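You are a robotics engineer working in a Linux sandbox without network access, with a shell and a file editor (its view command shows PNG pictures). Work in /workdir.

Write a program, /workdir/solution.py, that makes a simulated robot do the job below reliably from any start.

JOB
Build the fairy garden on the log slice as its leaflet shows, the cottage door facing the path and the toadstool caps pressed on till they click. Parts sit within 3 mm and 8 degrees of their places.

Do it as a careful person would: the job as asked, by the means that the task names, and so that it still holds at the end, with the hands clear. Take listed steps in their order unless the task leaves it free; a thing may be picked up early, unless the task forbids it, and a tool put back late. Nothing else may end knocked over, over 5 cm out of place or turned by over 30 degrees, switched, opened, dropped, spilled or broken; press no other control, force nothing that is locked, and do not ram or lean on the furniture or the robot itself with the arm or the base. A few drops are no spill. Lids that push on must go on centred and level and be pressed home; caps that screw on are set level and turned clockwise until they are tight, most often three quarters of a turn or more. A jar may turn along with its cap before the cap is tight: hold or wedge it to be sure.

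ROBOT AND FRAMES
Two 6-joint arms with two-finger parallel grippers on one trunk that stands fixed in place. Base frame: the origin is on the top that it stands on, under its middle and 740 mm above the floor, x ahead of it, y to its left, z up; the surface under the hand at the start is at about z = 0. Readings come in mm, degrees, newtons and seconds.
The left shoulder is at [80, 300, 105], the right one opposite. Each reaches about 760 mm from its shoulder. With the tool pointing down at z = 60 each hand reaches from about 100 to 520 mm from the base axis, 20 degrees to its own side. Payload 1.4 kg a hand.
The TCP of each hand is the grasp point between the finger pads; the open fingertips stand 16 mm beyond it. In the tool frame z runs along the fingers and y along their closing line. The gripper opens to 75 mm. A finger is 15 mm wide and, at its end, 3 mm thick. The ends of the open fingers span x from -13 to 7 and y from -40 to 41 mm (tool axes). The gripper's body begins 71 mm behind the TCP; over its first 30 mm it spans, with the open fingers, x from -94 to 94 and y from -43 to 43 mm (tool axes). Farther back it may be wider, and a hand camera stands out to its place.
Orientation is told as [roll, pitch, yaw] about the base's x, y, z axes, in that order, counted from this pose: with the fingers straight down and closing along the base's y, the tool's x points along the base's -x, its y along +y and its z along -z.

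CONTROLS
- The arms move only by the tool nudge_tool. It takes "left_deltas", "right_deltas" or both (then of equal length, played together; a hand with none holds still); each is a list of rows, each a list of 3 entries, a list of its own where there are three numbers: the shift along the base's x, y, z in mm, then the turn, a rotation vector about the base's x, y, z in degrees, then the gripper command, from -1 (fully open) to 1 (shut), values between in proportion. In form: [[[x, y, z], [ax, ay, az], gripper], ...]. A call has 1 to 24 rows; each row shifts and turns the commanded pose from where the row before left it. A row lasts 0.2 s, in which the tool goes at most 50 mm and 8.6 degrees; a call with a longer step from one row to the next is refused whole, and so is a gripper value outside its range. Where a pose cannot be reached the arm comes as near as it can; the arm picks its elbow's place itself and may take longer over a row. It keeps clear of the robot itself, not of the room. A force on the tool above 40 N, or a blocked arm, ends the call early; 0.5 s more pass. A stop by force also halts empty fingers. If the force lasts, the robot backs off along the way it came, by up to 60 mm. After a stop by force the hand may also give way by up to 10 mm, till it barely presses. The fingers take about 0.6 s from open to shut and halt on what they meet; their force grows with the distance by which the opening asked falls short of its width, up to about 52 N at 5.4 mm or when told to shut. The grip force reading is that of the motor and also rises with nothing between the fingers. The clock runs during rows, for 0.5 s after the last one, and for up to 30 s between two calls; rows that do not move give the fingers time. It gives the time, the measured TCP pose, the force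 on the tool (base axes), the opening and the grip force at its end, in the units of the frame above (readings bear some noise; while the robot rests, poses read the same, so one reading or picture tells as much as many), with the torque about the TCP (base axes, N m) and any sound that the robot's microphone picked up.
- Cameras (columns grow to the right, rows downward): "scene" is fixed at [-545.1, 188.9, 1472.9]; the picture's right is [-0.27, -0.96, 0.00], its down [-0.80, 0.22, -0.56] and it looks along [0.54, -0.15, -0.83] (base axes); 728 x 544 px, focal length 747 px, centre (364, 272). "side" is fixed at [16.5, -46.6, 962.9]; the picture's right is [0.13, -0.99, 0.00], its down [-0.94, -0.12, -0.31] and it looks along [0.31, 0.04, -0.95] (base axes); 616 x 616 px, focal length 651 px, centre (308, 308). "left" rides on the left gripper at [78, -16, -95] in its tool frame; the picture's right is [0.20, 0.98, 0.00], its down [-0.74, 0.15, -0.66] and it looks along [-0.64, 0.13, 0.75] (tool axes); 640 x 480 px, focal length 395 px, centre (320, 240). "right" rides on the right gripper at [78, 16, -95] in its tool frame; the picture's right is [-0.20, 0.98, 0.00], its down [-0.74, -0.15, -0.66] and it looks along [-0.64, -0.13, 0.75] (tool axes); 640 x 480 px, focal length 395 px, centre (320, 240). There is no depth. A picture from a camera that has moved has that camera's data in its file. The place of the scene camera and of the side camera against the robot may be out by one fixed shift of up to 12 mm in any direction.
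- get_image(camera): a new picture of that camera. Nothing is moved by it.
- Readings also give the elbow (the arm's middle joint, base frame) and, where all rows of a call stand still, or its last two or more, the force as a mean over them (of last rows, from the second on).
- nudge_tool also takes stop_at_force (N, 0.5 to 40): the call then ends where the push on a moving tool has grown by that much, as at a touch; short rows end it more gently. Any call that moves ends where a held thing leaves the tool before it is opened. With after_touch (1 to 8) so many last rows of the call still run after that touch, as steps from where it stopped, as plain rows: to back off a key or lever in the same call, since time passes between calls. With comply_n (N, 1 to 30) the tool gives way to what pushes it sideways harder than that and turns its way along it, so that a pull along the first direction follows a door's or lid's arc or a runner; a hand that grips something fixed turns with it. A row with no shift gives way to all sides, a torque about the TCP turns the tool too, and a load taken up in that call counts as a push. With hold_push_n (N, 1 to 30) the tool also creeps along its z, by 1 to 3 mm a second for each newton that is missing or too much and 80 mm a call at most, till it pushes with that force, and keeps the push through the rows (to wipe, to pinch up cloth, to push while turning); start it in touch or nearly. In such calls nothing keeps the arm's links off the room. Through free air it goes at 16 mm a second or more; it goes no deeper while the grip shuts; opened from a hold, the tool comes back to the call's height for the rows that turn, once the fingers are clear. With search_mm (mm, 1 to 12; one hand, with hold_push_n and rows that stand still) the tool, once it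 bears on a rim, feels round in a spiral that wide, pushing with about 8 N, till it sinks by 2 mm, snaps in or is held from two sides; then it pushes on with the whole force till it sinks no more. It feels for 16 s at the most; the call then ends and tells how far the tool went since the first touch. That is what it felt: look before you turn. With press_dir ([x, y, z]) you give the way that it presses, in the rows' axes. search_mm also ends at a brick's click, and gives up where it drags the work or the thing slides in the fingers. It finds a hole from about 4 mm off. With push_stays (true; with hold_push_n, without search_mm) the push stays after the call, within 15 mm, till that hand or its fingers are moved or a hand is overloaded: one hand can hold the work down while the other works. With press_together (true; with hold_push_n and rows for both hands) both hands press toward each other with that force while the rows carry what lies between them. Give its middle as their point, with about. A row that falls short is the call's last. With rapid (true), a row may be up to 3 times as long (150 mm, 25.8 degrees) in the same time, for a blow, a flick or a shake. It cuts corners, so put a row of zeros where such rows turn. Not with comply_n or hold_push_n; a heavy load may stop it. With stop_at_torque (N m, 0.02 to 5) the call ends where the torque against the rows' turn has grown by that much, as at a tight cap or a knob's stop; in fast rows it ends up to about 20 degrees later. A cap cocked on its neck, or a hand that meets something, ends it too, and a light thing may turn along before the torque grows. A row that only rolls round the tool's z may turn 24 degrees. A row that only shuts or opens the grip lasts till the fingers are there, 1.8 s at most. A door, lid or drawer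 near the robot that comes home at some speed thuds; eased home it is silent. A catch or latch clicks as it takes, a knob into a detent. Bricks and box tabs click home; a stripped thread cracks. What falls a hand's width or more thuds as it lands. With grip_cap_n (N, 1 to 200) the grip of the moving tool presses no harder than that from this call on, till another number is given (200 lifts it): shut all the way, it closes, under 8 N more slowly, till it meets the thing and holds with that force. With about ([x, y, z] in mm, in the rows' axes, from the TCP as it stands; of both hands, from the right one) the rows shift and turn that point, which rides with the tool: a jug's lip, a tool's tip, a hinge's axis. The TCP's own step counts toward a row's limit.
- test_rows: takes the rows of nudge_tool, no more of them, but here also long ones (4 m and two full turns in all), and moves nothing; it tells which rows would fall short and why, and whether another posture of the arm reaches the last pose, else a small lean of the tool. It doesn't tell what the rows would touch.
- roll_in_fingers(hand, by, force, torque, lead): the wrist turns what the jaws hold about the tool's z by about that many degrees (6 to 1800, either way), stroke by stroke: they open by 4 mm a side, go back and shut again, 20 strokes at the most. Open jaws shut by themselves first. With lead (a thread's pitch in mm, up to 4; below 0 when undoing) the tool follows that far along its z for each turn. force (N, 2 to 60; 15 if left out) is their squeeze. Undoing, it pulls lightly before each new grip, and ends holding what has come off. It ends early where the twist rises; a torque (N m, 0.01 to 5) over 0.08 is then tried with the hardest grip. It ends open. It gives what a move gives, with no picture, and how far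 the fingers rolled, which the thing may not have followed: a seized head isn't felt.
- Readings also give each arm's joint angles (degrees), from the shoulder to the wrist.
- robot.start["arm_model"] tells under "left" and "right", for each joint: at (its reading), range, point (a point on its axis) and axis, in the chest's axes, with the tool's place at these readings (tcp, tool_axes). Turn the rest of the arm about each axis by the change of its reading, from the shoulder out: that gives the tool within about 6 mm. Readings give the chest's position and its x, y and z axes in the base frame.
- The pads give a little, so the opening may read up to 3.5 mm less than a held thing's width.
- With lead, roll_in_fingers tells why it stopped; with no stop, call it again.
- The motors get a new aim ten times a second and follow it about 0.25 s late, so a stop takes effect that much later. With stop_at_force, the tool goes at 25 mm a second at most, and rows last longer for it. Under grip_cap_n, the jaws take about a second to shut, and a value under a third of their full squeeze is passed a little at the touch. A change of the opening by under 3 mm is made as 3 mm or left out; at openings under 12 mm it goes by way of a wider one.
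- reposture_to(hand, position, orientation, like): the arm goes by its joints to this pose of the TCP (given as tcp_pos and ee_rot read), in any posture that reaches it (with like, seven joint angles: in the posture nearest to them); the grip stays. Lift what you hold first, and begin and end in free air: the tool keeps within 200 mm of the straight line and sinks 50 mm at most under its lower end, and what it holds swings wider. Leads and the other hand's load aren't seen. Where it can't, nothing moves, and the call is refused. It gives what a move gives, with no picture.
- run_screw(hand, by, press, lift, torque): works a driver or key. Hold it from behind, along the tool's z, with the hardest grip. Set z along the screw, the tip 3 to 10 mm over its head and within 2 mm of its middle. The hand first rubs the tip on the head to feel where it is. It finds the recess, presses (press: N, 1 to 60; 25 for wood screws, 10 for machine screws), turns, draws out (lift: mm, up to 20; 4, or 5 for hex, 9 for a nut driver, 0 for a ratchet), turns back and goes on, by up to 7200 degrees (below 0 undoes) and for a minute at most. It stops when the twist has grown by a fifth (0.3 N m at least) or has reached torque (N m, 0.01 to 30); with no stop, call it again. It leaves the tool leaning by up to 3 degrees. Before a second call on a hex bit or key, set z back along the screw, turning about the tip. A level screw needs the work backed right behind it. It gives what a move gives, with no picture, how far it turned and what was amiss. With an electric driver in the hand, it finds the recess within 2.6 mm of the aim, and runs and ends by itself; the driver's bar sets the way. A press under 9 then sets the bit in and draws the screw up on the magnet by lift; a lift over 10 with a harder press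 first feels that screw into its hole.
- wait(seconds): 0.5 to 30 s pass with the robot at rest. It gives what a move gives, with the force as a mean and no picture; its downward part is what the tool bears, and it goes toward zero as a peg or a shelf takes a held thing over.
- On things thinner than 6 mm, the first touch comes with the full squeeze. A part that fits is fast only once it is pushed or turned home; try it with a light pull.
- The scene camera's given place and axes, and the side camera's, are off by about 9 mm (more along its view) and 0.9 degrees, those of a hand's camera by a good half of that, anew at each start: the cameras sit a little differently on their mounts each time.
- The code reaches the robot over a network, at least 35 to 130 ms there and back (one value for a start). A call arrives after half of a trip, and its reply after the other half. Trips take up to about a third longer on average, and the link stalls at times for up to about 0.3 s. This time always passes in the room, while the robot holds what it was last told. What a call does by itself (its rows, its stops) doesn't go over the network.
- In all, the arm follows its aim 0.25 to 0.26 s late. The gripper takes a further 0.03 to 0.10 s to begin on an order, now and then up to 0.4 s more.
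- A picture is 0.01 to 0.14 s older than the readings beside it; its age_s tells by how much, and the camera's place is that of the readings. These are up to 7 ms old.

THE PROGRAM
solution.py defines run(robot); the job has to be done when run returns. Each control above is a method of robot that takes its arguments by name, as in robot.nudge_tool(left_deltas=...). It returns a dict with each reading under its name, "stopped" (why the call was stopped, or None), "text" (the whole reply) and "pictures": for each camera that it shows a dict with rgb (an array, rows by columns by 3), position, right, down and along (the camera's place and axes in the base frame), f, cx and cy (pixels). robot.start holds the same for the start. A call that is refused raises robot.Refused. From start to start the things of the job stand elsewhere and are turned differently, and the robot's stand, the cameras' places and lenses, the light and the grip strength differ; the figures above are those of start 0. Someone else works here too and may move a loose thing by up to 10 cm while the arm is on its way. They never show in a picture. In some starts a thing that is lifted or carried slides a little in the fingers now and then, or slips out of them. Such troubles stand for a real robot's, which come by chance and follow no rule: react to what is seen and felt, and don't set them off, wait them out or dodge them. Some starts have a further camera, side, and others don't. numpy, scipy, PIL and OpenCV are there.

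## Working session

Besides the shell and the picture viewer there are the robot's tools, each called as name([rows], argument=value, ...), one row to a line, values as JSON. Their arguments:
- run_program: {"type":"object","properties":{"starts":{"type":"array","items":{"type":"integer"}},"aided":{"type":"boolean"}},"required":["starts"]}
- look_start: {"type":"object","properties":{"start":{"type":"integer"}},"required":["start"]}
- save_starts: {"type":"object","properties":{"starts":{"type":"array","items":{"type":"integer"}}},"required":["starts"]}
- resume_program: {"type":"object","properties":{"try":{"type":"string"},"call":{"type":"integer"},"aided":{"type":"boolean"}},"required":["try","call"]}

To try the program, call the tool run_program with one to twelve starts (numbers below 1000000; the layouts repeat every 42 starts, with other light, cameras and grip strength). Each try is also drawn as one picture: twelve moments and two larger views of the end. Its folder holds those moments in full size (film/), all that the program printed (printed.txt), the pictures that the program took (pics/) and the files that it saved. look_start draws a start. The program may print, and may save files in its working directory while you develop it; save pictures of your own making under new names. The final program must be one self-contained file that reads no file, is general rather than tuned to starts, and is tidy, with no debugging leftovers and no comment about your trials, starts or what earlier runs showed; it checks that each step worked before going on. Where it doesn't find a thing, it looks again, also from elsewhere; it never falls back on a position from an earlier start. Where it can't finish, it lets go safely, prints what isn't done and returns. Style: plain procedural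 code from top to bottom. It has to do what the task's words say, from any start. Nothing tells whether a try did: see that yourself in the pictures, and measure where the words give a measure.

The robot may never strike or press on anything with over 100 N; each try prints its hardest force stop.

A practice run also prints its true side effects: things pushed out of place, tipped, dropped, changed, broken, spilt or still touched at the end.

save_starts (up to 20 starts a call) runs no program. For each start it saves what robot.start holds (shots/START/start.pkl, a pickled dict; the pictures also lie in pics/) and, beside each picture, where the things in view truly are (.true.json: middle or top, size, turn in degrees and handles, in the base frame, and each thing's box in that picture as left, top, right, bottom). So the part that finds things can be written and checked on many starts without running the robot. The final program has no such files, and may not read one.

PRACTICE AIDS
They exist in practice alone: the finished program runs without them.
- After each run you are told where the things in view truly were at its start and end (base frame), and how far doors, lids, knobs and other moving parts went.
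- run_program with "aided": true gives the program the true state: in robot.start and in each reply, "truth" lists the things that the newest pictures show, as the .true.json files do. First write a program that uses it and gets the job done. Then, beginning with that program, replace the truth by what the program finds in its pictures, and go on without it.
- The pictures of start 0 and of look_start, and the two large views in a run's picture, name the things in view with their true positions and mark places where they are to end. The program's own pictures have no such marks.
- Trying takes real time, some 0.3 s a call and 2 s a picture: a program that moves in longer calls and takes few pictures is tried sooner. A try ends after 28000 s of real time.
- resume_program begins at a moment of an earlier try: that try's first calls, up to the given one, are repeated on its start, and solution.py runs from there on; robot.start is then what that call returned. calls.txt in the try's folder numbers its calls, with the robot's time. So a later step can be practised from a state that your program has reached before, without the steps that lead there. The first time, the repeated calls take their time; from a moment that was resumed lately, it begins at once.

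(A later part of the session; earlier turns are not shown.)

```bash
cd /workdir && (python3 t34.py src 'range(0,42,2)' > v/pa0.log 2>&1 &) ; (python3 t34.py src 'range(1,42,2)' > v/pa1.log 2>&1 &) ; awk '$1>=84 && $1<=144' runs/032_start210017/say.txt | cut -c1-200; echo; awk '$1>=346 && $1<=380' runs/032_start210024/say.txt | cut -c1-200; cat src/p7.py
```

```text
84 159s door [1.98, 0.0, -0.35, -3.74]
84 159s ====== cottage (0, 52, 28, 0)
84 159s plan [125.43, 175.24, 30.05] left 1.12 50 3.0 [0.0, 0.0, 0.0] True
87 162s travel right [[22.0, -8.0, 76.0, 82.0, 82.0, -40.0], [-20.0, -35.0, 95.0, 80.0, 90.0, 0.0]]
90 171s travel left [[55.0, -22.0, 128.0, 70.0, 91.0, 19.0]]
93 176s observe cottage 0.54 0.62 1.0 398 [-0.47, -0.92, -0.31, -0.44, -0.59, -0.26]
97 179s observe cottage 0.53 0.6 0.95 391 [-0.5, -0.88, -0.05, -0.12, -0.25, -0.66]
99 180s miss 0.43
99 180s miss 0.43
99 180s miss 0.43
100 182s gripped cottage 50 49.1 [0.07, 0.01, 0.08, -0.19, 0.23, 0.31]
104 186s follow [0.21, 0.54, 0.54, 0.54, 0.54]
104 186s load cottage 0.54 365 [0.03, -0.24, -0.09, -0.53, -0.55, -0.76] 49.1
104 186s ====== cottage (0, 52, 28, 0)
106 186s travel left [[47.0, -4.0, 97.0, 73.0, 94.0, 53.0], [31.0, 20.0, 81.0, 77.0, 93.0, 76.0]]
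110 193s follow [0.45, 0.5, 0.5, 0.5, 0.5]
110 193s load cottage 0.45 365 [0.0, -0.0, -0.0, 0.0, -0.0, 0.0] 49.1
110 193s observe slice 0.8 0.99 0.53 128 [-0.04, 0.23, 0.12, -0.72, 2.14, 0.73]
110 193s line up [2.16, -1.65, 28.97] 9.2
114 197s follow [0.51, 0.53, 0.53, 0.53, 0.53]
114 197s load cottage 0.51 365 [0.0, 0.0, -0.0, 0.0, -0.0, 0.0] 49.1
114 197s observe slice 0.67 0.84 0.54 222 [0.17, 0.11, 0.17, -0.06, 1.16, 0.36]
114 197s line up [-0.47, -0.36, -0.33] 0.73
116 199s lowered [-0.3, 0.71, 0.97] [-0.6, 0.1, -1.6]
117 201s press 6.0 [-1.0, -0.1, 7.1]
118 202s pressed [-0.21, 0.28, 0.18] [0.3, -0.4, 0.4]
120 203s follow [0.48, 0.55, 0.55, 0.54, 0.55]
120 203s load cottage 0.55 316 [-0.01, 0.63, -0.04, 0.16, -0.01, 0.11] 49.1
120 203s observe slice 0.61 0.79 0.57 269 [0.18, -0.01, -0.0, -0.32, -0.34, 0.37]
120 203s seated cottage [-0.21, 0.65, -0.19] 0.05
125 209s observe cottage 0.19 0.46 0.96 348 [0.12, 0.56, 0.2, -0.41, 0.78, -1.74]
125 209s SETBACK the cottage isn't where it was
128 211s travel left [[48.0, 14.0, 80.0, 81.0, 107.0, 108.0]]
132 215s travel left [[-20.0, -35.0, 95.0, 80.0, 90.0, 0.0]]
135 220s travel right [[18.0, -8.0, 81.0, 61.0, 60.0, 24.0], [32.0, 10.0, 95.0, 50.0, 57.0, 51.0]]
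140 227s travel right [[75.0, 15.0, 93.0, 49.0, 121.0, -69.0]]
144 238s stock cottage 0.45 [(0.6, 0.96), (0.14, 0.91), (0.66, 0.94)]
144 238s stock lantern 0.62 [(0.72, 0.86), (0.5, 0.93), (0.78, 0.79)]
144 238s stock slice 0.56 [(0.48, 0.65), (0.71, 0.64), (0.62, 0.58)]
144 238s stock stem 0.51 [(0.56, 1.0), (0.59, 0.42)]
144 238s stock stem 0.42 [(0.5, 0.87), (0.58, 1.0), (0.27, 1.0)]
144 238s stock pot 0.49 [(0.58, 0.9), (0.49, 1.0)]
144 238s stock peg holder 0.57 [(0.77, 0.99), (0.73, 0.99), (0.29, 0.99)]
144 238s stock cap 0.4 [(0.46, 1.0)]
144 238s stock cap 0.4 [(0.46, 1.0)]
144 238s stock cap 0.51 [(0.51, 0.88), (0.64, 0.51)]
144 238s ====== roof (0, 52, 80, 0)
144 238s door [0.2, 0.0, -4.94, 0.0]
144 238s ====== roof (0, 52, 80, 0)
144 238s plan [102.6, 31.72, 19.2] left 0.57 54.6 15.0 [0.0, 0.0, 0.0] True

346 413s observe stem 0.58 0.63 0.93 181 [-0.07, -0.09, -1.38, -0.32, 0.41, 0.32]
346 413s ====== stem (76, 52, 27, 0)
346 413s plan [737.13, 254.08, 23.5] left 5.55 16 51.0 [0.0, 0.0, 0.0] True
349 416s travel left [[9.0, 28.0, 62.0, 51.0, 85.0, -19.0], [3.0, 67.0, 24.0, 37.0, 90.0, -4.0]]
353 422s observe stem 0.68 0.74 0.87 196 [0.05, -0.17, 2.06, 0.57, 1.42, -1.54]
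357 425s observe stem 0.2 0.44 1.0 217 [0.14, 0.07, 0.14, -0.84, -0.46, -4.17]
357 425s SETBACK the stem isn't where it was
360 427s travel left [[-6.0, 45.0, 50.0, 50.0, 72.0, 100.0]]
365 435s travel left [[12.0, 45.0, 52.0, 49.0, 107.0, -111.0]]
371 448s travel left [[17.0, 30.0, 92.0, 11.0, 119.0, -108.0]]
374 452s stock stem 0.64 [(0.68, 1.0), (0.64, 1.0), (0.68, 1.0)]
374 452s stock cap 0.48 [(0.62, 0.48)]
374 452s stem [(0.0, 519.0, 149.0), (0.0, 491.0, 198.0), (0.0, 409.0, 54.0)]
374 452s stem [(0.82, 737.0, 254.0), (0.64, 813.0, 59.0), (0.48, 722.0, 155.0), (0.47, 719.0, 159.0), (0.39, 697.0, 32.0), (0.35, 695.0, 33.0)]
374 452s choose [0.69, 0.21, 0.15, 0.06, 0.05] [[0.0, 0.0, 0.0], [63.0, -83.0, -78.0], [84.0, 48.0, 46.0], [30.0, -114.0, -108.0], [92.0, 12.0, 12.0]]
374 452s confirm stem [737.58, 253.97, 23.5] 0.65 [0.7, 0.65, 0.7]
374 452s ====== stem (76, 52, 27, 0)
374 452s plan [737.58, 253.97, 23.5] left 7.59 15 54.0 [0.0, 0.0, 0.0] True
376 457s travel left [[7.0, 62.0, 34.0, 32.0, 109.0, 11.0]]


# ---------------------------------------------------------------- handling

# How deep each kind goes into its seat, and the thing that the seat is measured from.
ENTRIES = {"cottage": (10, "slice"), "roof": (8, "cottage"), "pot": (10, "roof"), "stem": (11, "slice"),
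           "cap": (8, "slice"), "lantern": (11, "slice"), "fence": (11, "slice"), "arch": (11, "slice")}
# Where to feel for a seat, in mm along and across the line of sight.
TRIES = ((0, 0), (0, 0), (1.4, 0), (-1.4, 0), (0, 1.2), (0, -1.2))
# After so many setbacks with a load, it is set down and gripped anew.
MOST_SETBACKS = 3
# Degrees that the joints give to a N m.
JOINT_GIVE = np.array([0.72, 0.72, 0.72, 5.7, 5.7, 5.7])


def observe(job, view, thing, trusted=False):
    """The pose at which a view shows a thing at rest.

    If the thing is hidden, or trusted and merely hard to make out, the things round it stand in for it."""
    fit = sight(job, view, thing)
    say("observe", thing["kind"], fit["quality"], fit["edges"], fit["share"], fit["count"], fit.get("change"))
    if borne_out(fit):
        add_sighting(job, view, thing, fit)
        return view["camera"] @ fit["pose"]
    if fit["share"] * fit["count"] > 12 and not trusted:
        raise Setback(f"the {thing['kind']} isn't where it was")
    seen = []
    for other in job["things"]:
        if 0 < length(middle_of(other) - middle_of(thing)) < 150 and view_worth(view, other["kind"], other["pose"]):
            fit = sight(job, view, other)
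            if borne_out(fit):
                add_sighting(job, view, other, fit)
                seen.append((other, fit))
    shifts = [fit["count"] * (middle_of({**other, "pose": view["camera"] @ fit["pose"]}) - middle_of(other))
              for other, fit in seen]
    say("stand-ins", [(other["kind"], fit["count"], round(fit["quality"], 2), (s / fit["count"]).round(1).tolist()) for (other, fit), s in zip(seen, shifts)])
    return shifted(sum(shifts, np.zeros(3)) / (20 + sum(fit["count"] for _, fit in seen))) @ thing["pose"]


def follow_load(view, shape, pose, others, tool):
    """Finds the load's pose in a view by its edges. It may have slid or swung far, if the colours say so too."""
    def refit(spread, reach, bonus, turn=0, down=0, nearer=0):
        start = tool @ frame(turn * Y, (0.6 * (down + nearer), 0, 0.8 * (down - nearer))) @ inverse(tool) @ pose
        covariance = np.diag(spread * np.array([0.2, 1, 0.2, 1, 0.2, 1])) ** 2
        fit = fit_edges(view, shape, start, others, tool, covariance, start, reach)
        return {**fit, "mark": fit["edges"] + bonus}

    fits = [refit(0.001, 2, 0.05), refit(1, 3.5, 0), refit(1.5, 8, -0.02)]
    fits += [refit(1.5, 5, -0.03, nearer=nearer) for nearer in (-4, 4)]
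    best = max(fits, key=lambda fit: fit["mark"])
    say("follow", np.array([fit["edges"] for fit in fits]))
    if max(fit["edges"] for fit in fits) > 0.6:
        return best
    fits = [best] + [refit(4, 8, -0.12, turn, down) for turn, down in grid((-14, 0, 14), (-4, 0, 4, 8))]
    return max(fits, key=lambda fit: fit["mark"] + colours_agree(view, shape, fit["pose"], others)[0])


def is_cocked(view, fit, others, tool):
    """Whether the edges of a cap in the fingers fit clearly better with it tipped toward one of them."""
    pivot, covariance = tool @ shifted(9 * Z), np.diag([4.0, 4, 1, 4, 1, 4]) ** 2
    starts = pivot @ turned(X, (-20, 20)) @ inverse(pivot) @ fit["pose"]
    tipped = [fit_edges(view, SHAPES["cap"], start, others, pivot, covariance, start, 8) for start in starts]
    return any(other["edges"] > fit["edges"] + 0.15 and abs(other["pose"][:3, 2] @ tool[:3, 1]) > 0.2
               for other in tipped)


def look_with_load(job):
    """A view from the hand with the load, in which the load's pose in the fingers is measured anew."""
    load = job["load"]
    hand, kind = load["hand"], load["kind"]
    view = take_view(job, hand)
    view["bins"] = colour_bins(view["smooth"], job["greys"][hand])
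    tool = inverse(true_mount(hand, job["errors"][hand]))
    others = scene_for(job, view, {"kind": kind, "pose": tool_now(job, hand) @ load["pose"]})
    others.append((solid(finger_pieces(view["opening"], 62)), tool))
    fit = follow_load(view, SHAPES[kind], tool @ load["pose"], others, tool)
    say("load", kind, fit["edges"], fit["count"], twist(inverse(tool) @ fit["pose"] @ inverse(load["pose"])), view["opening"])
    load["pose"] = inverse(tool) @ fit["pose"]
    if kind == "cap" and is_cocked(view, fit, others, tool):
        say("COCKED")
        load["setbacks"] = MOST_SETBACKS
    return hide_robot(job, view)


def rise(job, hand):
    """Lifts the tool straight up to hovering height, or as far as the arm reaches."""
    tools = shifted(np.outer(np.linspace(0, HOVER, 8), Z)) @ tool_now(job, hand)
    able = np.cumprod(joint_room(joints_for(hand, tools, job["errors"][hand])) > 0.5).sum()
    move_tool(job, hand, tools[max(able - 1, 0)])


def pick_up(job, thing, grasp):
    """Comes down round a thing, guided by the camera, grips it and lifts it."""
    hand, kind, width, opening = grasp["hand"], thing["kind"], grasp["width"], grasp["opening"]
    hold = inverse(thing["pose"]) @ grasp["tool"]
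    set_opening(job, hand, opening)
    travel(job, hand, joints_for(hand, shifted(HOVER * Z) @ grasp["tool"], job["errors"][hand]))
    for height in (12, 0):
        pose = observe(job, look(job, hand), thing)
        move_tool(job, hand, shifted(height * Z) @ pose @ hold)
    for _ in range(3):
        miss = length((pose @ hold - tool_now(job, hand))[:3, 3])
        say("miss", miss)
        if miss > 10:
            raise Setback(f"the {hand} hand was held up on its way to the {kind}")
        if miss > 2.5:
            move_tool(job, hand, pose @ hold)
    held = inverse(tool_now(job, hand)) @ pose @ hold @ inverse(grasp["hold"])
    set_opening(job, hand, 0)
    say("gripped", kind, width, opening_now(job, hand), twist(held @ grasp["hold"]))
    if not width - 4.5 < opening_now(job, hand) < width + 3:
        set_opening(job, hand, opening)
        raise Setback(f"the fingers didn't shut on the {kind} as they should")
    forget(job, thing)
    job["load"] = {"hand": hand, "kind": kind, "opening": opening, "setbacks": 0,
                   "pose": shifted(-carry(held, [SHAPES[kind]["middle"]])[0] * Y) @ held}
    rise(job, hand)
    look_with_load(job)


def shove(job, thing):
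    """Pushes a thing over the table with the shut fingers, and finds it again."""
    hand, tool, stroke = plan_shove(job, thing)
    say("shove", hand, twist(tool), stroke)
    set_opening(job, hand, 0)
    travel(job, hand, joints_for(hand, shifted(HOVER * Z) @ tool, job["errors"][hand]))
    for height in (12, 0):
        shift = (observe(job, look(job, hand), thing) - thing["pose"])[:3, 3]
        move_tool(job, hand, shifted(shift + height * Z) @ tool)
    move_tool(job, hand, shifted(shift + stroke) @ tool)
    job["focus"] = middle_of(thing) + 0.8 * stroke
    forget(job, thing)
    move_tool(job, hand, shifted(shift + 0.9 * stroke + 6 * Z) @ tool)
    rise(job, hand)


def handiest(job, poses):
    """The best tool pose that gives the load one of these poses, after its cost."""
    load = job["load"]
    hand, tools = load["hand"], poses @ inverse(load["pose"])
    return best_tool(job, hand, tools, load["opening"], opening_now(job, hand), obstacles_for(job), 2)


def hover_over(job, poses):
    """Carries the load to a place above the handiest of these poses, and gives that pose."""
    load = job["load"]
    cost, tool = handiest(job, poses)
    if cost == np.inf:
        load["setbacks"] += 2
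        raise Setback(f"the {load['kind']} can't be put there as it is held")
    job["focus"] = (tool @ load["pose"])[:3, 3]
    travel(job, load["hand"], joints_for(load["hand"], shifted(HOVER * Z) @ tool, job["errors"][load["hand"]]))
    return tool @ load["pose"]


def move_load(job, pose):
    move_tool(job, job["load"]["hand"], pose @ inverse(job["load"]["pose"]))


def load_misses(job, pose):
    """How far the corners of the load's foot are from where this pose has them."""
    corners = SHAPES[job["load"]["kind"]]["corners"]
    foot = corners[corners[:, 2] < 0.5]
    return carry(tool_now(job, job["load"]["hand"]) @ job["load"]["pose"], foot) - carry(pose, foot)


def let_go(job, pose):
    """Opens the fingers, leaves the load at this pose and checks that it has stayed there."""
    load, job["load"], job["views"] = job["load"], None, []
    thing = add_thing(job, load["kind"], pose, 1.5)
    set_opening(job, load["hand"], load["opening"])
    rise(job, load["hand"])
    observe(job, look(job, load["hand"]), thing)


def put_down(job, poses):
    """Sets the load down on the table, in the handiest of these poses."""
    pose = hover_over(job, poses)
    look_with_load(job)
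    move_load(job, shifted(6 * Z) @ pose)
    move_load(job, shifted(-1.5 * Z) @ pose)
    let_go(job, pose)


def press(job, most, clicks):
    """Pushes the load straight down, ever harder, till it clicks or with this many newtons, and lets off again.

    The arm is soft, so each joint is aimed as far on as it gives way to such a push."""
    hand = job["load"]["hand"]
    joints = joints_now(job, hand)
    links = link_poses(hand, joints)
    axes = (links[:, :3, :3] @ JOINT_AXES[hand][..., None])[..., 0]
    levers = (read_tool(hand, joints) @ job["load"]["pose"])[:3, 3] - links[:, :3, 3]
    give = (JOINT_GIVE + job["errors"][hand][SAG]) * (np.cross(axes, levers) @ -Z) / 1000
    steps, done = steps_through(hand, joints + np.outer(np.arange(0, 48.1, 1.5), give)), 0
    while done < most / 1.5 and job["clicks"] == clicks and length(job["reply"][hand + "_contact_force"]) < 33:
        nudge(job, hand, steps[done:done + 4])
        done += 4
        say("press", 1.5 * done, job["reply"][hand + "_contact_force"])
    if done:
        nudge(job, hand, -steps[:done][::-1].reshape(-1, 2, 6).sum(1))


def insert(job, goal, base):
    """Lines the load up over its seat in the base by the camera, lowers it in and presses it home.

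    Gives its pose there."""
    hand, kind, clicks = job["load"]["hand"], job["load"]["kind"], job["clicks"]
    depth = ENTRIES[kind][0]
    seat = inverse(base["pose"]) @ hover_over(job, turns_of(kind, goal))
    for tries, (along, across) in enumerate(TRIES):
        for number in range(6):
            view = look_with_load(job)
            if job["load"]["setbacks"] >= MOST_SETBACKS:
                raise Setback(f"the {kind} sits askew in the fingers")
            goal = observe(job, view, base, tries + number > 0) @ seat
            way = unit((goal - view["camera"])[:3, 3] * (1, 1, 0))
            goal = shifted(along * way + across * np.cross(Z, way)) @ goal
            misses = load_misses(job, shifted((depth + 4) * Z) @ goal)
            say("line up", misses.mean(0), length(misses * (1, 1, 0.3)).max())
            if length(misses * (1, 1, 0.3)).max() < 0.6 + 0.15 * number:
                break
            move_load(job, shifted((depth + 4) * Z) @ goal)
        move_load(job, goal)
        say("lowered", load_misses(job, goal).mean(0), job["reply"][hand + "_contact_force"])
        press(job, 6, clicks)
        say("pressed", load_misses(job, goal).mean(0), job["reply"][hand + "_contact_force"])
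        height = load_misses(job, goal)[:, 2].mean()
        if kind == "cap" and -2 < height < depth / 2:
            press(job, 48, clicks)
        if kind == "cap" and job["clicks"] > clicks:
            return base["pose"] @ seat
        if kind != "cap" and height < depth / 2:
            goal = observe(job, look_with_load(job), base, True) @ seat
            say("seated", kind, load_misses(job, goal).mean(0), load_misses(job, goal)[:, 2].max())
            if load_misses(job, goal)[:, 2].max() < 3:
                return base["pose"] @ seat
        move_tool(job, hand, shifted((depth + 6) * Z) @ tool_now(job, hand))
    raise Setback(f"the {kind} didn't go into its seat")
```

```bash
cd /workdir && sleep 330; pgrep -af t34; cat v/pa0.log v/pa1.log | sort -n > v/plan_after.log; python3 - <<'EOF'
import re
def rd(f): return {int(l.split()[0]):l.split()[2:] for l in open(f)}
A,B=rd('v/plan_before.log'),rd('v/plan_after.log')
tot=lambda L:sum(float(re.split('[:>]',x)[1]) if x[-1].isdigit() else 10 for x in L)
for s in B:
    if abs(tot(A[s])-tot(B[s]))>2 or len(A[s])!=len(B[s]): print(s,'\n  ',*A[s],'\n  ',*B[s])
print(len(B),sum(tot(A[s]) for s in B),sum(tot(B[s]) for s in B))
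EOF
```

```text
42 553.2 551.2
```

run_program(starts=[210031,210032,210033,210034,210036,210037,210039,210040,630017,630041,630035,630000])

```text
start 210031: the program ran to its end; ended at 789 s after 725 calls; force stops 0; side effects: none; picture: runs/033_start210031/film.png
truly, at the start (base frame, mm): log slice middle [356.0, -292.0, 23.0], turned -90.0 degrees; fairy cottage middle [130.0, -479.0, 30.0], turned -103.0 degrees; cottage roof middle [401.0, -606.0, 19.0], turned -138.0 degrees; chimney pot middle [474.0, -63.0, 17.0], turned -78.0 degrees; toy lantern middle [195.0, 49.0, 49.0], turned -125.0 degrees; toadstool stem middle [150.0, -203.0, 24.0], turned -127.0 degrees; toadstool stem middle [392.0, -29.0, 24.0], turned -166.0 degrees; toadstool stem middle [333.0, 39.0, 24.0], turned 72.0 degrees; picket fence middle [376.0, -478.0, 31.0], turned -95.0 degrees; picket fence middle [419.0, -483.0, 31.0], turned -95.0 degrees; rose arch middle [463.0, -487.0, 50.0], turned -95.0 degrees; toadstool cap middle [154.0, -375.0, 10.0], turned -151.0 degrees; toadstool cap middle [297.0, 154.0, 10.0], turned 171.0 degrees; toadstool cap middle [372.0, -112.0, 10.0], turned 90.0 degrees; handle bar middle [382.0, 390.0, 32.0], turned -84.0 degrees; thumb nut middle [292.0, 370.0, 7.0], turned -90.0 degrees
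truly, at the end (base frame, mm): log slice middle [356.0, -292.0, 23.0], turned -90.0 degrees; fairy cottage middle [407.0, -292.0, 58.0], turned -90.0 degrees; cottage roof middle [407.0, -292.0, 99.0], turned -90.0 degrees; chimney pot middle [407.0, -292.0, 125.0], turned -94.0 degrees; toy lantern middle [350.0, -348.0, 67.0], turned 137.0 degrees; toadstool stem middle [416.0, -222.0, 51.0], turned -88.0 degrees; toadstool stem middle [362.0, -208.0, 51.0], turned 151.0 degrees; toadstool stem middle [408.0, -368.0, 51.0], turned 29.0 degrees; picket fence middle [297.0, -226.0, 49.0], turned -118.0 degrees; picket fence middle [296.0, -357.0, 49.0], turned -62.0 degrees; rose arch middle [268.0, -291.0, 68.0], turned -90.0 degrees; toadstool cap middle [408.0, -368.0, 76.0], turned 164.0 degrees; toadstool cap middle [362.0, -208.0, 76.0], turned 112.0 degrees; toadstool cap middle [416.0, -222.0, 76.0], turned 103.0 degrees; thumb nut middle [292.0, 370.0, 7.0], turned -90.0 degrees; handle bar middle [382.0, 390.0, 32.0], turned -84.0 degrees
Setback: a move of the right hand ended early: out of reach
The garden is built.

start 210032: the program ran to its end; ended at 754 s after 678 calls; force stops 0; side effects: none; picture: runs/033_start210032/film.png
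truly, at the start (base frame, mm): log slice middle [337.0, -288.0, 23.0], turned -90.0 degrees; fairy cottage middle [199.0, -660.0, 30.0], turned -71.0 degrees; cottage roof middle [149.0, -505.0, 19.0], turned -10.0 degrees; chimney pot middle [127.0, 176.0, 17.0], turned 123.0 degrees; toy lantern middle [255.0, 93.0, 49.0], turned -90.0 degrees; toadstool stem middle [462.0, -136.0, 24.0], turned -179.0 degrees; toadstool stem middle [163.0, -157.0, 24.0], turned 141.0 degrees; toadstool stem middle [89.0, 63.0, 24.0], turned 10.0 degrees; picket fence middle [307.0, -534.0, 31.0], turned -91.0 degrees; picket fence middle [351.0, -535.0, 31.0], turned -91.0 degrees; rose arch middle [395.0, -535.0, 50.0], turned -91.0 degrees; toadstool cap middle [324.0, 116.0, 10.0], turned -141.0 degrees; toadstool cap middle [383.0, -48.0, 10.0], turned -141.0 degrees; toadstool cap middle [373.0, 35.0, 10.0], turned -10.0 degrees; handle bar middle [382.0, 390.0, 32.0], turned -84.0 degrees; thumb nut middle [292.0, 370.0, 7.0], turned -90.0 degrees
truly, at the end (base frame, mm): log slice middle [337.0, -288.0, 23.0], turned -90.0 degrees; fairy cottage middle [389.0, -289.0, 58.0], turned -90.0 degrees; cottage roof middle [389.0, -289.0, 99.0], turned 90.0 degrees; chimney pot middle [388.0, -289.0, 125.0], turned 31.0 degrees; toy lantern middle [332.0, -344.0, 67.0], turned -166.0 degrees; toadstool stem middle [390.0, -364.0, 51.0], turned -164.0 degrees; toadstool stem middle [397.0, -219.0, 51.0], turned 151.0 degrees; toadstool stem middle [343.0, -204.0, 51.0], turned -68.0 degrees; picket fence middle [278.0, -222.0, 49.0], turned -118.0 degrees; picket fence middle [278.0, -355.0, 49.0], turned -62.0 degrees; rose arch middle [249.0, -288.0, 68.0], turned -90.0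 degrees; toadstool cap middle [390.0, -364.0, 76.0], turned 115.0 degrees; toadstool cap middle [397.0, -219.0, 76.0], turned -140.0 degrees; toadstool cap middle [343.0, -204.0, 76.0], turned -43.0 degrees; thumb nut middle [292.0, 370.0, 7.0], turned -90.0 degrees; thumb nut middle [292.0, 450.0, 7.0], turned -90.0 degrees
The garden is built.

start 210033: the program ran to its end; ended at 870 s after 711 calls; force stops 0; side effects: none; picture: runs/033_start210033/film.png
truly, at the start (base frame, mm): log slice middle [359.0, -49.0, 23.0], turned 177.0 degrees; fairy cottage middle [353.0, -396.0, 30.0], turned 178.0 degrees; cottage roof middle [456.0, -250.0, 19.0], turned -69.0 degrees; chimney pot middle [495.0, 122.0, 17.0], turned -90.0 degrees; toy lantern middle [263.0, 301.0, 49.0], turned -97.0 degrees; toadstool stem middle [221.0, 392.0, 24.0], turned -177.0 degrees; toadstool stem middle [204.0, -15.0, 24.0], turned 74.0 degrees; toadstool stem middle [359.0, 176.0, 24.0], turned 104.0 degrees; picket fence middle [263.0, -250.0, 31.0], turned -104.0 degrees; picket fence middle [306.0, -261.0, 31.0], turned -104.0 degrees; rose arch middle [349.0, -271.0, 50.0], turned -104.0 degrees; toadstool cap middle [149.0, -117.0, 10.0], turned 157.0 degrees; toadstool cap middle [384.0, 235.0, 10.0], turned -87.0 degrees; toadstool cap middle [128.0, 190.0, 10.0], turned 101.0 degrees; fence holder middle [306.0, -261.0, 10.0], turned -104.0 degrees; peg holder middle [253.0, 217.0, 10.0], turned -97.0 degrees
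truly, at the end (base frame, mm): log slice middle [359.0, -49.0, 23.0], turned 177.0 degrees; fairy cottage middle [357.0, -101.0, 58.0], turned 177.0 degrees; cottage roof middle [356.0, -101.0, 99.0], turned -2.0 degrees; chimney pot middle [356.0, -101.0, 125.0], turned -137.0 degrees; toy lantern middle [304.0, -40.0, 67.0], turned -170.0 degrees; toadstool stem middle [281.0, -98.0, 51.0], turned 62.0 degrees; toadstool stem middle [426.0, -113.0, 51.0], turned 54.0 degrees; toadstool stem middle [443.0, -60.0, 51.0], turned 57.0 degrees; picket fence middle [428.0, 6.0, 49.0], turned 149.0 degrees; picket fence middle [296.0, 13.0, 49.0], turned -154.0 degrees; rose arch middle [364.0, 38.0, 68.0], turned 177.0 degrees; toadstool cap middle [426.0, -113.0, 76.0], turned 156.0 degrees; toadstool cap middle [443.0, -60.0, 76.0], turned -149.0 degrees; toadstool cap middle [281.0, -98.0, 76.0], turned -68.0 degrees; fence holder middle [305.0, -261.0, 10.0], turned -104.0 degrees; peg holder middle [253.0, 217.0, 10.0], turned -97.0 degrees
The garden is built.

start 210034: the program ran to its end; ended at 773 s after 697 calls; force stops 0; side effects: none; picture: runs/033_start210034/film.png
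truly, at the start (base frame, mm): log slice middle [325.0, 21.0, 23.0], turned -94.0 degrees; fairy cottage middle [224.0, -339.0, 30.0], turned -29.0 degrees; cottage roof middle [238.0, -166.0, 19.0], turned 110.0 degrees; chimney pot middle [173.0, 196.0, 27.0], turned -144.0 degrees; toy lantern middle [190.0, 364.0, 49.0], turned -95.0 degrees; toadstool stem middle [391.0, 358.0, 24.0], turned 29.0 degrees; toadstool stem middle [451.0, 312.0, 24.0], turned -118.0 degrees; toadstool stem middle [183.0, 425.0, 24.0], turned -20.0 degrees; picket fence middle [350.0, -226.0, 31.0], turned -55.0 degrees; picket fence middle [386.0, -201.0, 31.0], turned -55.0 degrees; rose arch middle [422.0, -175.0, 50.0], turned -55.0 degrees; toadstool cap middle [317.0, 244.0, 10.0], turned 127.0 degrees; toadstool cap middle [453.0, 396.0, 10.0], turned -83.0 degrees; toadstool cap middle [395.0, 245.0, 10.0], turned 29.0 degrees; fence holder middle [386.0, -201.0, 10.0], turned -55.0 degrees; peg holder middle [182.0, 280.0, 10.0], turned -95.0 degrees
truly, at the end (base frame, mm): log slice middle [325.0, 21.0, 23.0], turned -94.0 degrees; fairy cottage middle [377.0, 17.0, 58.0], turned -93.0 degrees; cottage roof middle [377.0, 18.0, 99.0], turned 87.0 degrees; chimney pot middle [378.0, 18.0, 125.0], turned -172.0 degrees; toy lantern middle [315.0, -34.0, 67.0], turned 145.0 degrees; toadstool stem middle [391.0, 86.0, 51.0], turned -73.0 degrees; toadstool stem middle [338.0, 104.0, 51.0], turned -126.0 degrees; toadstool stem middle [371.0, -59.0, 51.0], turned -157.0 degrees; picket fence middle [271.0, 91.0, 49.0], turned 58.0 degrees; picket fence middle [261.0, -41.0, 49.0], turned -66.0 degrees; rose arch middle [237.0, 27.0, 68.0], turned -94.0 degrees; toadstool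 cap middle [338.0, 104.0, 76.0], turned 125.0 degrees; toadstool cap middle [371.0, -59.0, 76.0], turned -144.0 degrees; toadstool cap middle [391.0, 86.0, 76.0], turned 26.0 degrees; peg holder middle [182.0, 280.0, 10.0], turned -95.0 degrees; fence holder middle [386.0, -201.0, 10.0], turned -55.0 degrees
The garden is built.

start 210036: the program ran to its end; ended at 817 s after 715 calls; force stops 0; side effects: none; picture: runs/033_start210036/film.png
truly, at the start (base frame, mm): log slice middle [346.0, -169.0, 23.0], turned -82.0 degrees; fairy cottage middle [290.0, -450.0, 30.0], turned 13.0 degrees; cottage roof middle [176.0, -522.0, 19.0], turned -108.0 degrees; chimney pot middle [344.0, 30.0, 17.0], turned -44.0 degrees; toy lantern middle [220.0, 172.0, 49.0], turned -89.0 degrees; toadstool stem middle [297.0, 29.0, 24.0], turned -59.0 degrees; toadstool stem middle [104.0, 168.0, 24.0], turned -40.0 degrees; toadstool stem middle [170.0, 265.0, 24.0], turned -24.0 degrees; picket fence middle [418.0, -406.0, 31.0], turned -117.0 degrees; picket fence middle [457.0, -426.0, 31.0], turned -117.0 degrees; rose arch middle [497.0, -446.0, 50.0], turned -117.0 degrees; toadstool cap middle [424.0, 164.0, 10.0], turned 91.0 degrees; toadstool cap middle [310.0, 194.0, 10.0], turned -167.0 degrees; toadstool cap middle [439.0, 102.0, 10.0], turned -63.0 degrees; fence holder middle [457.0, -426.0, 10.0], turned -117.0 degrees; handle bar middle [382.0, 490.0, 32.0], turned -84.0 degrees
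truly, at the end (base frame, mm): log slice middle [346.0, -169.0, 23.0], turned -82.0 degrees; fairy cottage middle [398.0, -162.0, 58.0], turned -81.0 degrees; cottage roof middle [397.0, -162.0, 99.0], turned -81.0 degrees; chimney pot middle [397.0, -163.0, 125.0], turned -63.0 degrees; toy lantern middle [347.0, -224.0, 67.0], turned -159.0 degrees; toadstool stem middle [395.0, -92.0, 51.0], turned -68.0 degrees; toadstool stem middle [340.0, -85.0, 51.0], turned -60.0 degrees; toadstool stem middle [407.0, -236.0, 51.0], turned -46.0 degrees; picket fence middle [278.0, -112.0, 49.0], turned -110.0 degrees; picket fence middle [296.0, -243.0, 49.0], turned -54.0 degrees; rose arch middle [258.0, -181.0, 68.0], turned -82.0 degrees; toadstool cap middle [395.0, -92.0, 76.0], turned 41.0 degrees; toadstool cap middle [340.0, -85.0, 76.0], turned -173.0 degrees; toadstool cap middle [407.0, -236.0, 76.0], turned -83.0 degrees; thumb nut middle [292.0, 470.0, 7.0], turned -90.0 degrees; handle bar middle [382.0, 490.0, 32.0], turned -84.0 degrees
The garden is built.

start 210037: the program ran to its end; ended at 976 s after 803 calls; force stops 0; side effects: none; picture: runs/033_start210037/film.png
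truly, at the start (base frame, mm): log slice middle [287.0, -163.0, 23.0], turned 90.0 degrees; fairy cottage middle [153.0, -350.0, 30.0], turned -52.0 degrees; cottage roof middle [221.0, -476.0, 19.0], turned 80.0 degrees; chimney pot middle [273.0, -3.0, 17.0], turned -83.0 degrees; toy lantern middle [263.0, 224.0, 49.0], turned -87.0 degrees; toadstool stem middle [450.0, 2.0, 24.0], turned -150.0 degrees; toadstool stem middle [205.0, 228.0, 8.0], turned 83.0 degrees; toadstool stem middle [435.0, 63.0, 24.0], turned -7.0 degrees; picket fence middle [376.0, -440.0, 31.0], turned -95.0 degrees; picket fence middle [420.0, -444.0, 31.0], turned -95.0 degrees; rose arch middle [464.0, -448.0, 50.0], turned -95.0 degrees; toadstool cap middle [128.0, 30.0, 10.0], turned 151.0 degrees; toadstool cap middle [342.0, 220.0, 10.0], turned 71.0 degrees; toadstool cap middle [454.0, -78.0, 10.0], turned -85.0 degrees; handle bar middle [382.0, 490.0, 32.0], turned -84.0 degrees; fence holder middle [420.0, -444.0, 10.0], turned -95.0 degrees
truly, at the end (base frame, mm): log slice middle [287.0, -163.0, 23.0], turned 90.0 degrees; fairy cottage middle [235.0, -162.0, 58.0], turned 90.0 degrees; cottage roof middle [234.0, -163.0, 99.0], turned -90.0 degrees; chimney pot middle [234.0, -163.0, 125.0], turned -97.0 degrees; toy lantern middle [292.0, -107.0, 67.0], turned -136.0 degrees; toadstool stem middle [226.0, -233.0, 51.0], turned -96.0 degrees; toadstool stem middle [235.0, -87.0, 51.0], turned -66.0 degrees; toadstool stem middle [280.0, -247.0, 51.0], turned -25.0 degrees; picket fence middle [345.0, -229.0, 49.0], turned 61.0 degrees; picket fence middle [346.0, -98.0, 49.0], turned 117.0 degrees; rose arch middle [375.0, -164.0, 68.0], turned -90.0 degrees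; toadstool cap middle [226.0, -233.0, 76.0], turned 74.0 degrees; toadstool cap middle [235.0, -87.0, 76.0], turned 27.0 degrees; toadstool cap middle [280.0, -247.0, 76.0], turned -118.0 degrees; thumb nut middle [292.0, 470.0, 7.0], turned -90.0 degrees; handle bar middle [382.0, 490.0, 32.0], turned -84.0 degrees
The garden is built.

start 210039: the program ran to its end; ended at 2201 s after 905 calls; force stops 0; side effects: none; picture: runs/033_start210039/film.png
truly, at the start (base frame, mm): log slice middle [256.0, 36.0, 23.0], turned 86.0 degrees; fairy cottage middle [72.0, -152.0, 30.0], turned 121.0 degrees; cottage roof middle [161.0, -211.0, 19.0], turned -46.0 degrees; chimney pot middle [399.0, 308.0, 17.0], turned 93.0 degrees; toy lantern middle [278.0, 380.0, 49.0], turned -103.0 degrees; toadstool stem middle [386.0, 473.0, 24.0], turned 120.0 degrees; toadstool stem middle [399.0, 428.0, 24.0], turned 157.0 degrees; toadstool stem middle [462.0, 94.0, 24.0], turned -65.0 degrees; picket fence middle [325.0, -196.0, 31.0], turned -77.0 degrees; picket fence middle [367.0, -186.0, 31.0], turned -77.0 degrees; rose arch middle [410.0, -176.0, 50.0], turned -77.0 degrees; toadstool cap middle [427.0, 262.0, 10.0], turned -5.0 degrees; toadstool cap middle [456.0, 182.0, 10.0], turned 161.0 degrees; toadstool cap middle [144.0, 212.0, 10.0], turned -38.0 degrees; fence holder middle [367.0, -186.0, 10.0], turned -77.0 degrees; peg holder middle [258.0, 299.0, 10.0], turned -103.0 degrees
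truly, at the end (base frame, mm): log slice middle [256.0, 36.0, 23.0], turned 86.0 degrees; fairy cottage middle [203.0, 40.0, 58.0], turned 85.0 degrees; cottage roof middle [90.0, 21.0, 20.0], turned -77.0 degrees; chimney pot middle [399.0, 308.0, 17.0], turned 93.0 degrees; toy lantern middle [278.0, 380.0, 49.0], turned -103.0 degrees; toadstool stem middle [386.0, 473.0, 24.0], turned 120.0 degrees; toadstool stem middle [399.0, 428.0, 24.0], turned 157.0 degrees; toadstool stem middle [462.0, 94.0, 24.0], turned -65.0 degrees; picket fence middle [325.0, -196.0, 31.0], turned -77.0 degrees; picket fence middle [367.0, -186.0, 31.0], turned -77.0 degrees; rose arch middle [410.0, -176.0, 50.0], turned -77.0 degrees; toadstool cap middle [427.0, 262.0, 10.0], turned -5.0 degrees; toadstool cap middle [456.0, 182.0, 10.0], turned 161.0 degrees; toadstool cap middle [144.0, 212.0, 10.0], turned -38.0 degrees; peg holder middle [258.0, 299.0, 10.0], turned -103.0 degrees; fence holder middle [367.0, -186.0, 10.0], turned -77.0 degrees
Setback: the roof slipped out of the fingers
Setback: the roof can neither be gripped nor pushed where it is
Setback: the roof can neither be gripped nor pushed where it is
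Setback: the roof can neither be gripped nor pushed where it is
Setback: the roof can neither be gripped nor pushed where it is
Setback: the roof can neither be gripped nor pushed where it is
Setback: the roof can neither be gripped nor pushed where it is
Setback: the roof can neither be gripped nor pushed where it is
Setback: the roof can neither be gripped nor pushed where it is
Setback: the roof can neither be gripped nor pushed where it is
Setback: the roof can neither be gripped nor pushed where it is
Setback: the roof can neither be gripped nor pushed where it is
Setback: the roof can neither be gripped nor pushed where it is
Setback: the roof can neither be gripped nor pushed where it is
Setback: the roof can neither be gripped nor pushed where it is
Setback: the roof can neither be gripped nor pushed where it is
Setback: the roof can neither be gripped nor pushed where it is
Setback: the roof can neither be gripped nor pushed where it is
Setback: the roof can neither be gripped nor pushed where it is
Setback: the roof can neither be gripped nor pushed where it is
Not done: roof, pot, stem, stem, stem, cap, cap, cap, lantern, fence, fence, arch

start 210040: the program ran to its end; ended at 834 s after 776 calls; force stops 0; side effects: none; picture: runs/033_start210040/film.png
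truly, at the start (base frame, mm): log slice middle [304.0, -197.0, 23.0], turned -90.0 degrees; fairy cottage middle [166.0, -392.0, 30.0], turned 119.0 degrees; cottage roof middle [306.0, -526.0, 19.0], turned -162.0 degrees; chimney pot middle [401.0, 149.0, 17.0], turned -78.0 degrees; toy lantern middle [242.0, 189.0, 49.0], turned -90.0 degrees; toadstool stem middle [92.0, 57.0, 24.0], turned 104.0 degrees; toadstool stem middle [457.0, 72.0, 24.0], turned 159.0 degrees; toadstool stem middle [380.0, 84.0, 24.0], turned -24.0 degrees; picket fence middle [366.0, -384.0, 31.0], turned -110.0 degrees; picket fence middle [407.0, -399.0, 31.0], turned -110.0 degrees; rose arch middle [449.0, -414.0, 50.0], turned -110.0 degrees; toadstool cap middle [180.0, -14.0, 10.0], turned -86.0 degrees; toadstool cap middle [134.0, -181.0, 10.0], turned 108.0 degrees; toadstool cap middle [359.0, 26.0, 10.0], turned -6.0 degrees; fence holder middle [407.0, -399.0, 10.0], turned -110.0 degrees; handle bar middle [382.0, 490.0, 32.0], turned -84.0 degrees
truly, at the end (base frame, mm): log slice middle [304.0, -197.0, 23.0], turned -90.0 degrees; fairy cottage middle [356.0, -196.0, 58.0], turned -89.0 degrees; cottage roof middle [355.0, -196.0, 99.0], turned -89.0 degrees; chimney pot middle [355.0, -196.0, 125.0], turned -108.0 degrees; toy lantern middle [299.0, -253.0, 67.0], turned -148.0 degrees; toadstool stem middle [364.0, -126.0, 51.0], turned 58.0 degrees; toadstool stem middle [356.0, -272.0, 51.0], turned 144.0 degrees; toadstool stem middle [310.0, -113.0, 51.0], turned -51.0 degrees; picket fence middle [245.0, -131.0, 49.0], turned -118.0 degrees; picket fence middle [245.0, -263.0, 49.0], turned -62.0 degrees; rose arch middle [216.0, -197.0, 68.0], turned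 -90.0 degrees; toadstool cap middle [364.0, -126.0, 76.0], turned -113.0 degrees; toadstool cap middle [356.0, -272.0, 76.0], turned 110.0 degrees; toadstool cap middle [310.0, -113.0, 76.0], turned -21.0 degrees; thumb nut middle [292.0, 470.0, 7.0], turned -90.0 degrees; fence holder middle [406.0, -400.0, 10.0], turned -109.0 degrees
The garden is built.

start 630017: the program ran to its end; ended at 898 s after 784 calls; force stops 0; side effects: none; picture: runs/033_start630017/film.png
truly, at the start (base frame, mm): log slice middle [387.0, 129.0, 23.0], turned 137.0 degrees; fairy cottage middle [134.0, 176.0, 30.0], turned 55.0 degrees; cottage roof middle [112.0, 32.0, 19.0], turned -40.0 degrees; chimney pot middle [688.0, 456.0, 17.0], turned 160.0 degrees; toy lantern middle [588.0, 457.0, 49.0], turned -135.0 degrees; toadstool stem middle [431.0, 404.0, 24.0], turned -89.0 degrees; toadstool stem middle [356.0, 502.0, 24.0], turned 136.0 degrees; toadstool stem middle [260.0, 310.0, 24.0], turned 91.0 degrees; picket fence middle [185.0, -38.0, 31.0], turned -114.0 degrees; picket fence middle [225.0, -57.0, 31.0], turned -114.0 degrees; rose arch middle [265.0, -75.0, 50.0], turned -114.0 degrees; toadstool cap middle [552.0, 205.0, 10.0], turned -91.0 degrees; toadstool cap middle [663.0, 234.0, 10.0], turned 170.0 degrees; toadstool cap middle [764.0, 423.0, 10.0], turned 33.0 degrees; peg holder middle [528.0, 398.0, 10.0], turned -135.0 degrees; fence holder middle [225.0, -57.0, 10.0], turned -114.0 degrees
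truly, at the end (base frame, mm): log slice middle [387.0, 129.0, 23.0], turned 137.0 degrees; fairy cottage middle [352.0, 91.0, 58.0], turned 137.0 degrees; cottage roof middle [352.0, 91.0, 99.0], turned -43.0 degrees; chimney pot middle [352.0, 91.0, 125.0], turned 36.0 degrees; toy lantern middle [350.0, 171.0, 67.0], turned 134.0 degrees; toadstool stem middle [444.0, 67.0, 51.0], turned -148.0 degrees; toadstool stem middle [398.0, 37.0, 51.0], turned 106.0 degrees; toadstool stem middle [296.0, 144.0, 51.0], turned -103.0 degrees; picket fence middle [476.0, 128.0, 49.0], turned -71.0 degrees; picket fence middle [379.0, 218.0, 49.0], turned 166.0 degrees; rose arch middle [448.0, 193.0, 68.0], turned -43.0 degrees; toadstool cap middle [398.0, 37.0, 76.0], turned -90.0 degrees; toadstool cap middle [444.0, 67.0, 76.0], turned 87.0 degrees; toadstool cap middle [296.0, 144.0, 76.0], turned -69.0 degrees; fence holder middle [224.0, -56.0, 10.0], turned -115.0 degrees; pump barrel middle [-143.0, -360.0, 67.0], turned -135.0 degrees
Setback: the cottage isn't where it was
The garden is built.

start 630041: the program ran to its end; ended at 859 s after 761 calls; force stops 0; side effects: none; picture: runs/033_start630041/film.png
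truly, at the start (base frame, mm): log slice middle [324.0, -125.0, 23.0], turned 54.0 degrees; fairy cottage middle [489.0, -354.0, 30.0], turned 89.0 degrees; cottage roof middle [393.0, -322.0, 19.0], turned 38.0 degrees; chimney pot middle [183.0, 43.0, 17.0], turned 65.0 degrees; toy lantern middle [37.0, 93.0, 49.0], turned -45.0 degrees; toadstool stem middle [117.0, -61.0, 24.0], turned -167.0 degrees; toadstool stem middle [241.0, 100.0, 24.0], turned -165.0 degrees; toadstool stem middle [-65.0, -55.0, 24.0], turned -107.0 degrees; picket fence middle [534.0, -258.0, 31.0], turned -57.0 degrees; picket fence middle [570.0, -234.0, 31.0], turned -57.0 degrees; rose arch middle [607.0, -210.0, 50.0], turned -57.0 degrees; toadstool cap middle [268.0, 161.0, 10.0], turned 55.0 degrees; toadstool cap middle [125.0, 111.0, 10.0], turned 100.0 degrees; toadstool cap middle [140.0, 268.0, 10.0], turned -37.0 degrees; fence holder middle [570.0, -234.0, 10.0], turned -57.0 degrees; fairy garden leaflet middle [613.0, 30.0, 133.0], turned -38.0 degrees
truly, at the end (base frame, mm): log slice middle [324.0, -125.0, 23.0], turned 54.0 degrees; fairy cottage middle [281.0, -94.0, 58.0], turned 54.0 degrees; cottage roof middle [281.0, -93.0, 99.0], turned 54.0 degrees; chimney pot middle [281.0, -93.0, 125.0], turned 31.0 degrees; toy lantern middle [362.0, -83.0, 67.0], turned -126.0 degrees; toadstool stem middle [234.0, -146.0, 51.0], turned 94.0 degrees; toadstool stem middle [270.0, -189.0, 51.0], turned 146.0 degrees; toadstool stem middle [326.0, -33.0, 51.0], turned -160.0 degrees; picket fence middle [333.0, -213.0, 49.0], turned 26.0 degrees; picket fence middle [411.0, -106.0, 49.0], turned 81.0 degrees; rose arch middle [395.0, -176.0, 68.0], turned -126.0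 degrees; toadstool cap middle [234.0, -146.0, 76.0], turned 36.0 degrees; toadstool cap middle [270.0, -189.0, 76.0], turned 138.0 degrees; toadstool cap middle [326.0, -33.0, 76.0], turned 18.0 degrees; thumb nut middle [-126.0, 327.0, 7.0], turned -45.0 degrees; peg holder middle [97.0, 33.0, 10.0], turned -45.0 degrees
The garden is built.

start 630035: the program ran to its end; ended at 812 s after 691 calls; force stops 0; side effects: none; picture: runs/033_start630035/film.png
truly, at the start (base frame, mm): log slice middle [290.0, 63.0, 23.0], turned -84.0 degrees; fairy cottage middle [252.0, -139.0, 30.0], turned -24.0 degrees; cottage roof middle [299.0, -280.0, 19.0], turned -122.0 degrees; chimney pot middle [127.0, 188.0, 17.0], turned -57.0 degrees; toy lantern middle [190.0, 422.0, 49.0], turned -90.0 degrees; toadstool stem middle [379.0, 404.0, 24.0], turned -106.0 degrees; toadstool stem middle [304.0, 312.0, 24.0], turned 27.0 degrees; toadstool stem middle [212.0, 520.0, 24.0], turned -25.0 degrees; picket fence middle [340.0, -164.0, 31.0], turned -80.0 degrees; picket fence middle [383.0, -157.0, 31.0], turned -80.0 degrees; rose arch middle [427.0, -149.0, 50.0], turned -80.0 degrees; toadstool cap middle [65.0, 109.0, 10.0], turned -72.0 degrees; toadstool cap middle [331.0, 257.0, 10.0], turned 178.0 degrees; toadstool cap middle [15.0, 417.0, 10.0], turned -67.0 degrees; fence holder middle [383.0, -157.0, 10.0], turned -80.0 degrees; fairy garden leaflet middle [545.0, 132.0, 133.0], turned -90.0 degrees
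truly, at the end (base frame, mm): log slice middle [290.0, 63.0, 23.0], turned -84.0 degrees; fairy cottage middle [342.0, 69.0, 58.0], turned -83.0 degrees; cottage roof middle [341.0, 69.0, 99.0], turned -83.0 degrees; chimney pot middle [341.0, 69.0, 125.0], turned -81.0 degrees; toy lantern middle [291.0, 7.0, 67.0], turned -145.0 degrees; toadstool stem middle [343.0, 138.0, 51.0], turned 158.0 degrees; toadstool stem middle [350.0, -7.0, 51.0], turned -28.0 degrees; toadstool stem middle [287.0, 147.0, 51.0], turned -52.0 degrees; picket fence middle [225.0, 122.0, 49.0], turned -112.0 degrees; picket fence middle [238.0, -9.0, 49.0], turned -56.0 degrees; rose arch middle [203.0, 54.0, 68.0], turned -84.0 degrees; toadstool cap middle [287.0, 147.0, 76.0], turned -22.0 degrees; toadstool cap middle [343.0, 138.0, 76.0], turned 153.0 degrees; toadstool cap middle [350.0, -7.0, 76.0], turned -5.0 degrees; peg holder middle [191.0, 338.0, 10.0], turned -90.0 degrees; pump barrel middle [253.0, -656.0, 67.0], turned -90.0 degrees
Setback: the left arm would meet the robot itself
The garden is built.

start 630000: the program ran to its end; ended at 1109 s after 1055 calls; force stops 0; side effects: none; picture: runs/033_start630000/film.png
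truly, at the start (base frame, mm): log slice middle [363.0, -84.0, 23.0], turned -56.0 degrees; fairy cottage middle [476.0, -293.0, 30.0], turned 48.0 degrees; cottage roof middle [607.0, -352.0, 19.0], turned -43.0 degrees; chimney pot middle [233.0, 115.0, 17.0], turned 80.0 degrees; toy lantern middle [37.0, 93.0, 49.0], turned -45.0 degrees; toadstool stem middle [-10.0, -94.0, 24.0], turned 31.0 degrees; toadstool stem middle [200.0, 42.0, 24.0], turned -34.0 degrees; toadstool stem middle [165.0, 210.0, 24.0], turned -149.0 degrees; picket fence middle [551.0, -245.0, 31.0], turned -39.0 degrees; picket fence middle [579.0, -211.0, 31.0], turned -39.0 degrees; rose arch middle [606.0, -177.0, 50.0], turned -39.0 degrees; toadstool cap middle [134.0, 118.0, 10.0], turned 97.0 degrees; toadstool cap middle [120.0, -178.0, 10.0], turned -88.0 degrees; toadstool cap middle [267.0, 181.0, 10.0], turned 80.0 degrees; fence holder middle [579.0, -211.0, 10.0], turned -39.0 degrees; fairy garden leaflet middle [529.0, 151.0, 133.0], turned -49.0 degrees
truly, at the end (base frame, mm): log slice middle [363.0, -84.0, 23.0], turned -56.0 degrees; fairy cottage middle [406.0, -54.0, 58.0], turned -56.0 degrees; cottage roof middle [406.0, -54.0, 99.0], turned -56.0 degrees; chimney pot middle [406.0, -55.0, 125.0], turned 37.0 degrees; toy lantern middle [390.0, -134.0, 67.0], turned -98.0 degrees; toadstool stem middle [321.0, -12.0, 51.0], turned -7.0 degrees; toadstool stem middle [373.0, 8.0, 51.0], turned 3.0 degrees; toadstool stem middle [449.0, -117.0, 51.0], turned 169.0 degrees; picket fence middle [277.0, -64.0, 49.0], turned 96.0 degrees; picket fence middle [352.0, -172.0, 49.0], turned -27.0 degrees; rose arch middle [290.0, -134.0, 68.0], turned -56.0 degrees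; toadstool cap middle [373.0, 8.0, 76.0], turned 74.0 degrees; toadstool cap middle [449.0, -117.0, 76.0], turned 156.0 degrees; toadstool cap middle [321.0, -12.0, 76.0], turned 143.0 degrees; handle bar middle [-76.0, 404.0, 32.0], turned -39.0 degrees; fairy garden leaflet middle [529.0, 151.0, 133.0], turned -49.0 degrees
Setback: the roof didn't go into its seat
Setback: the roof didn't go into its seat
The garden is built.
```

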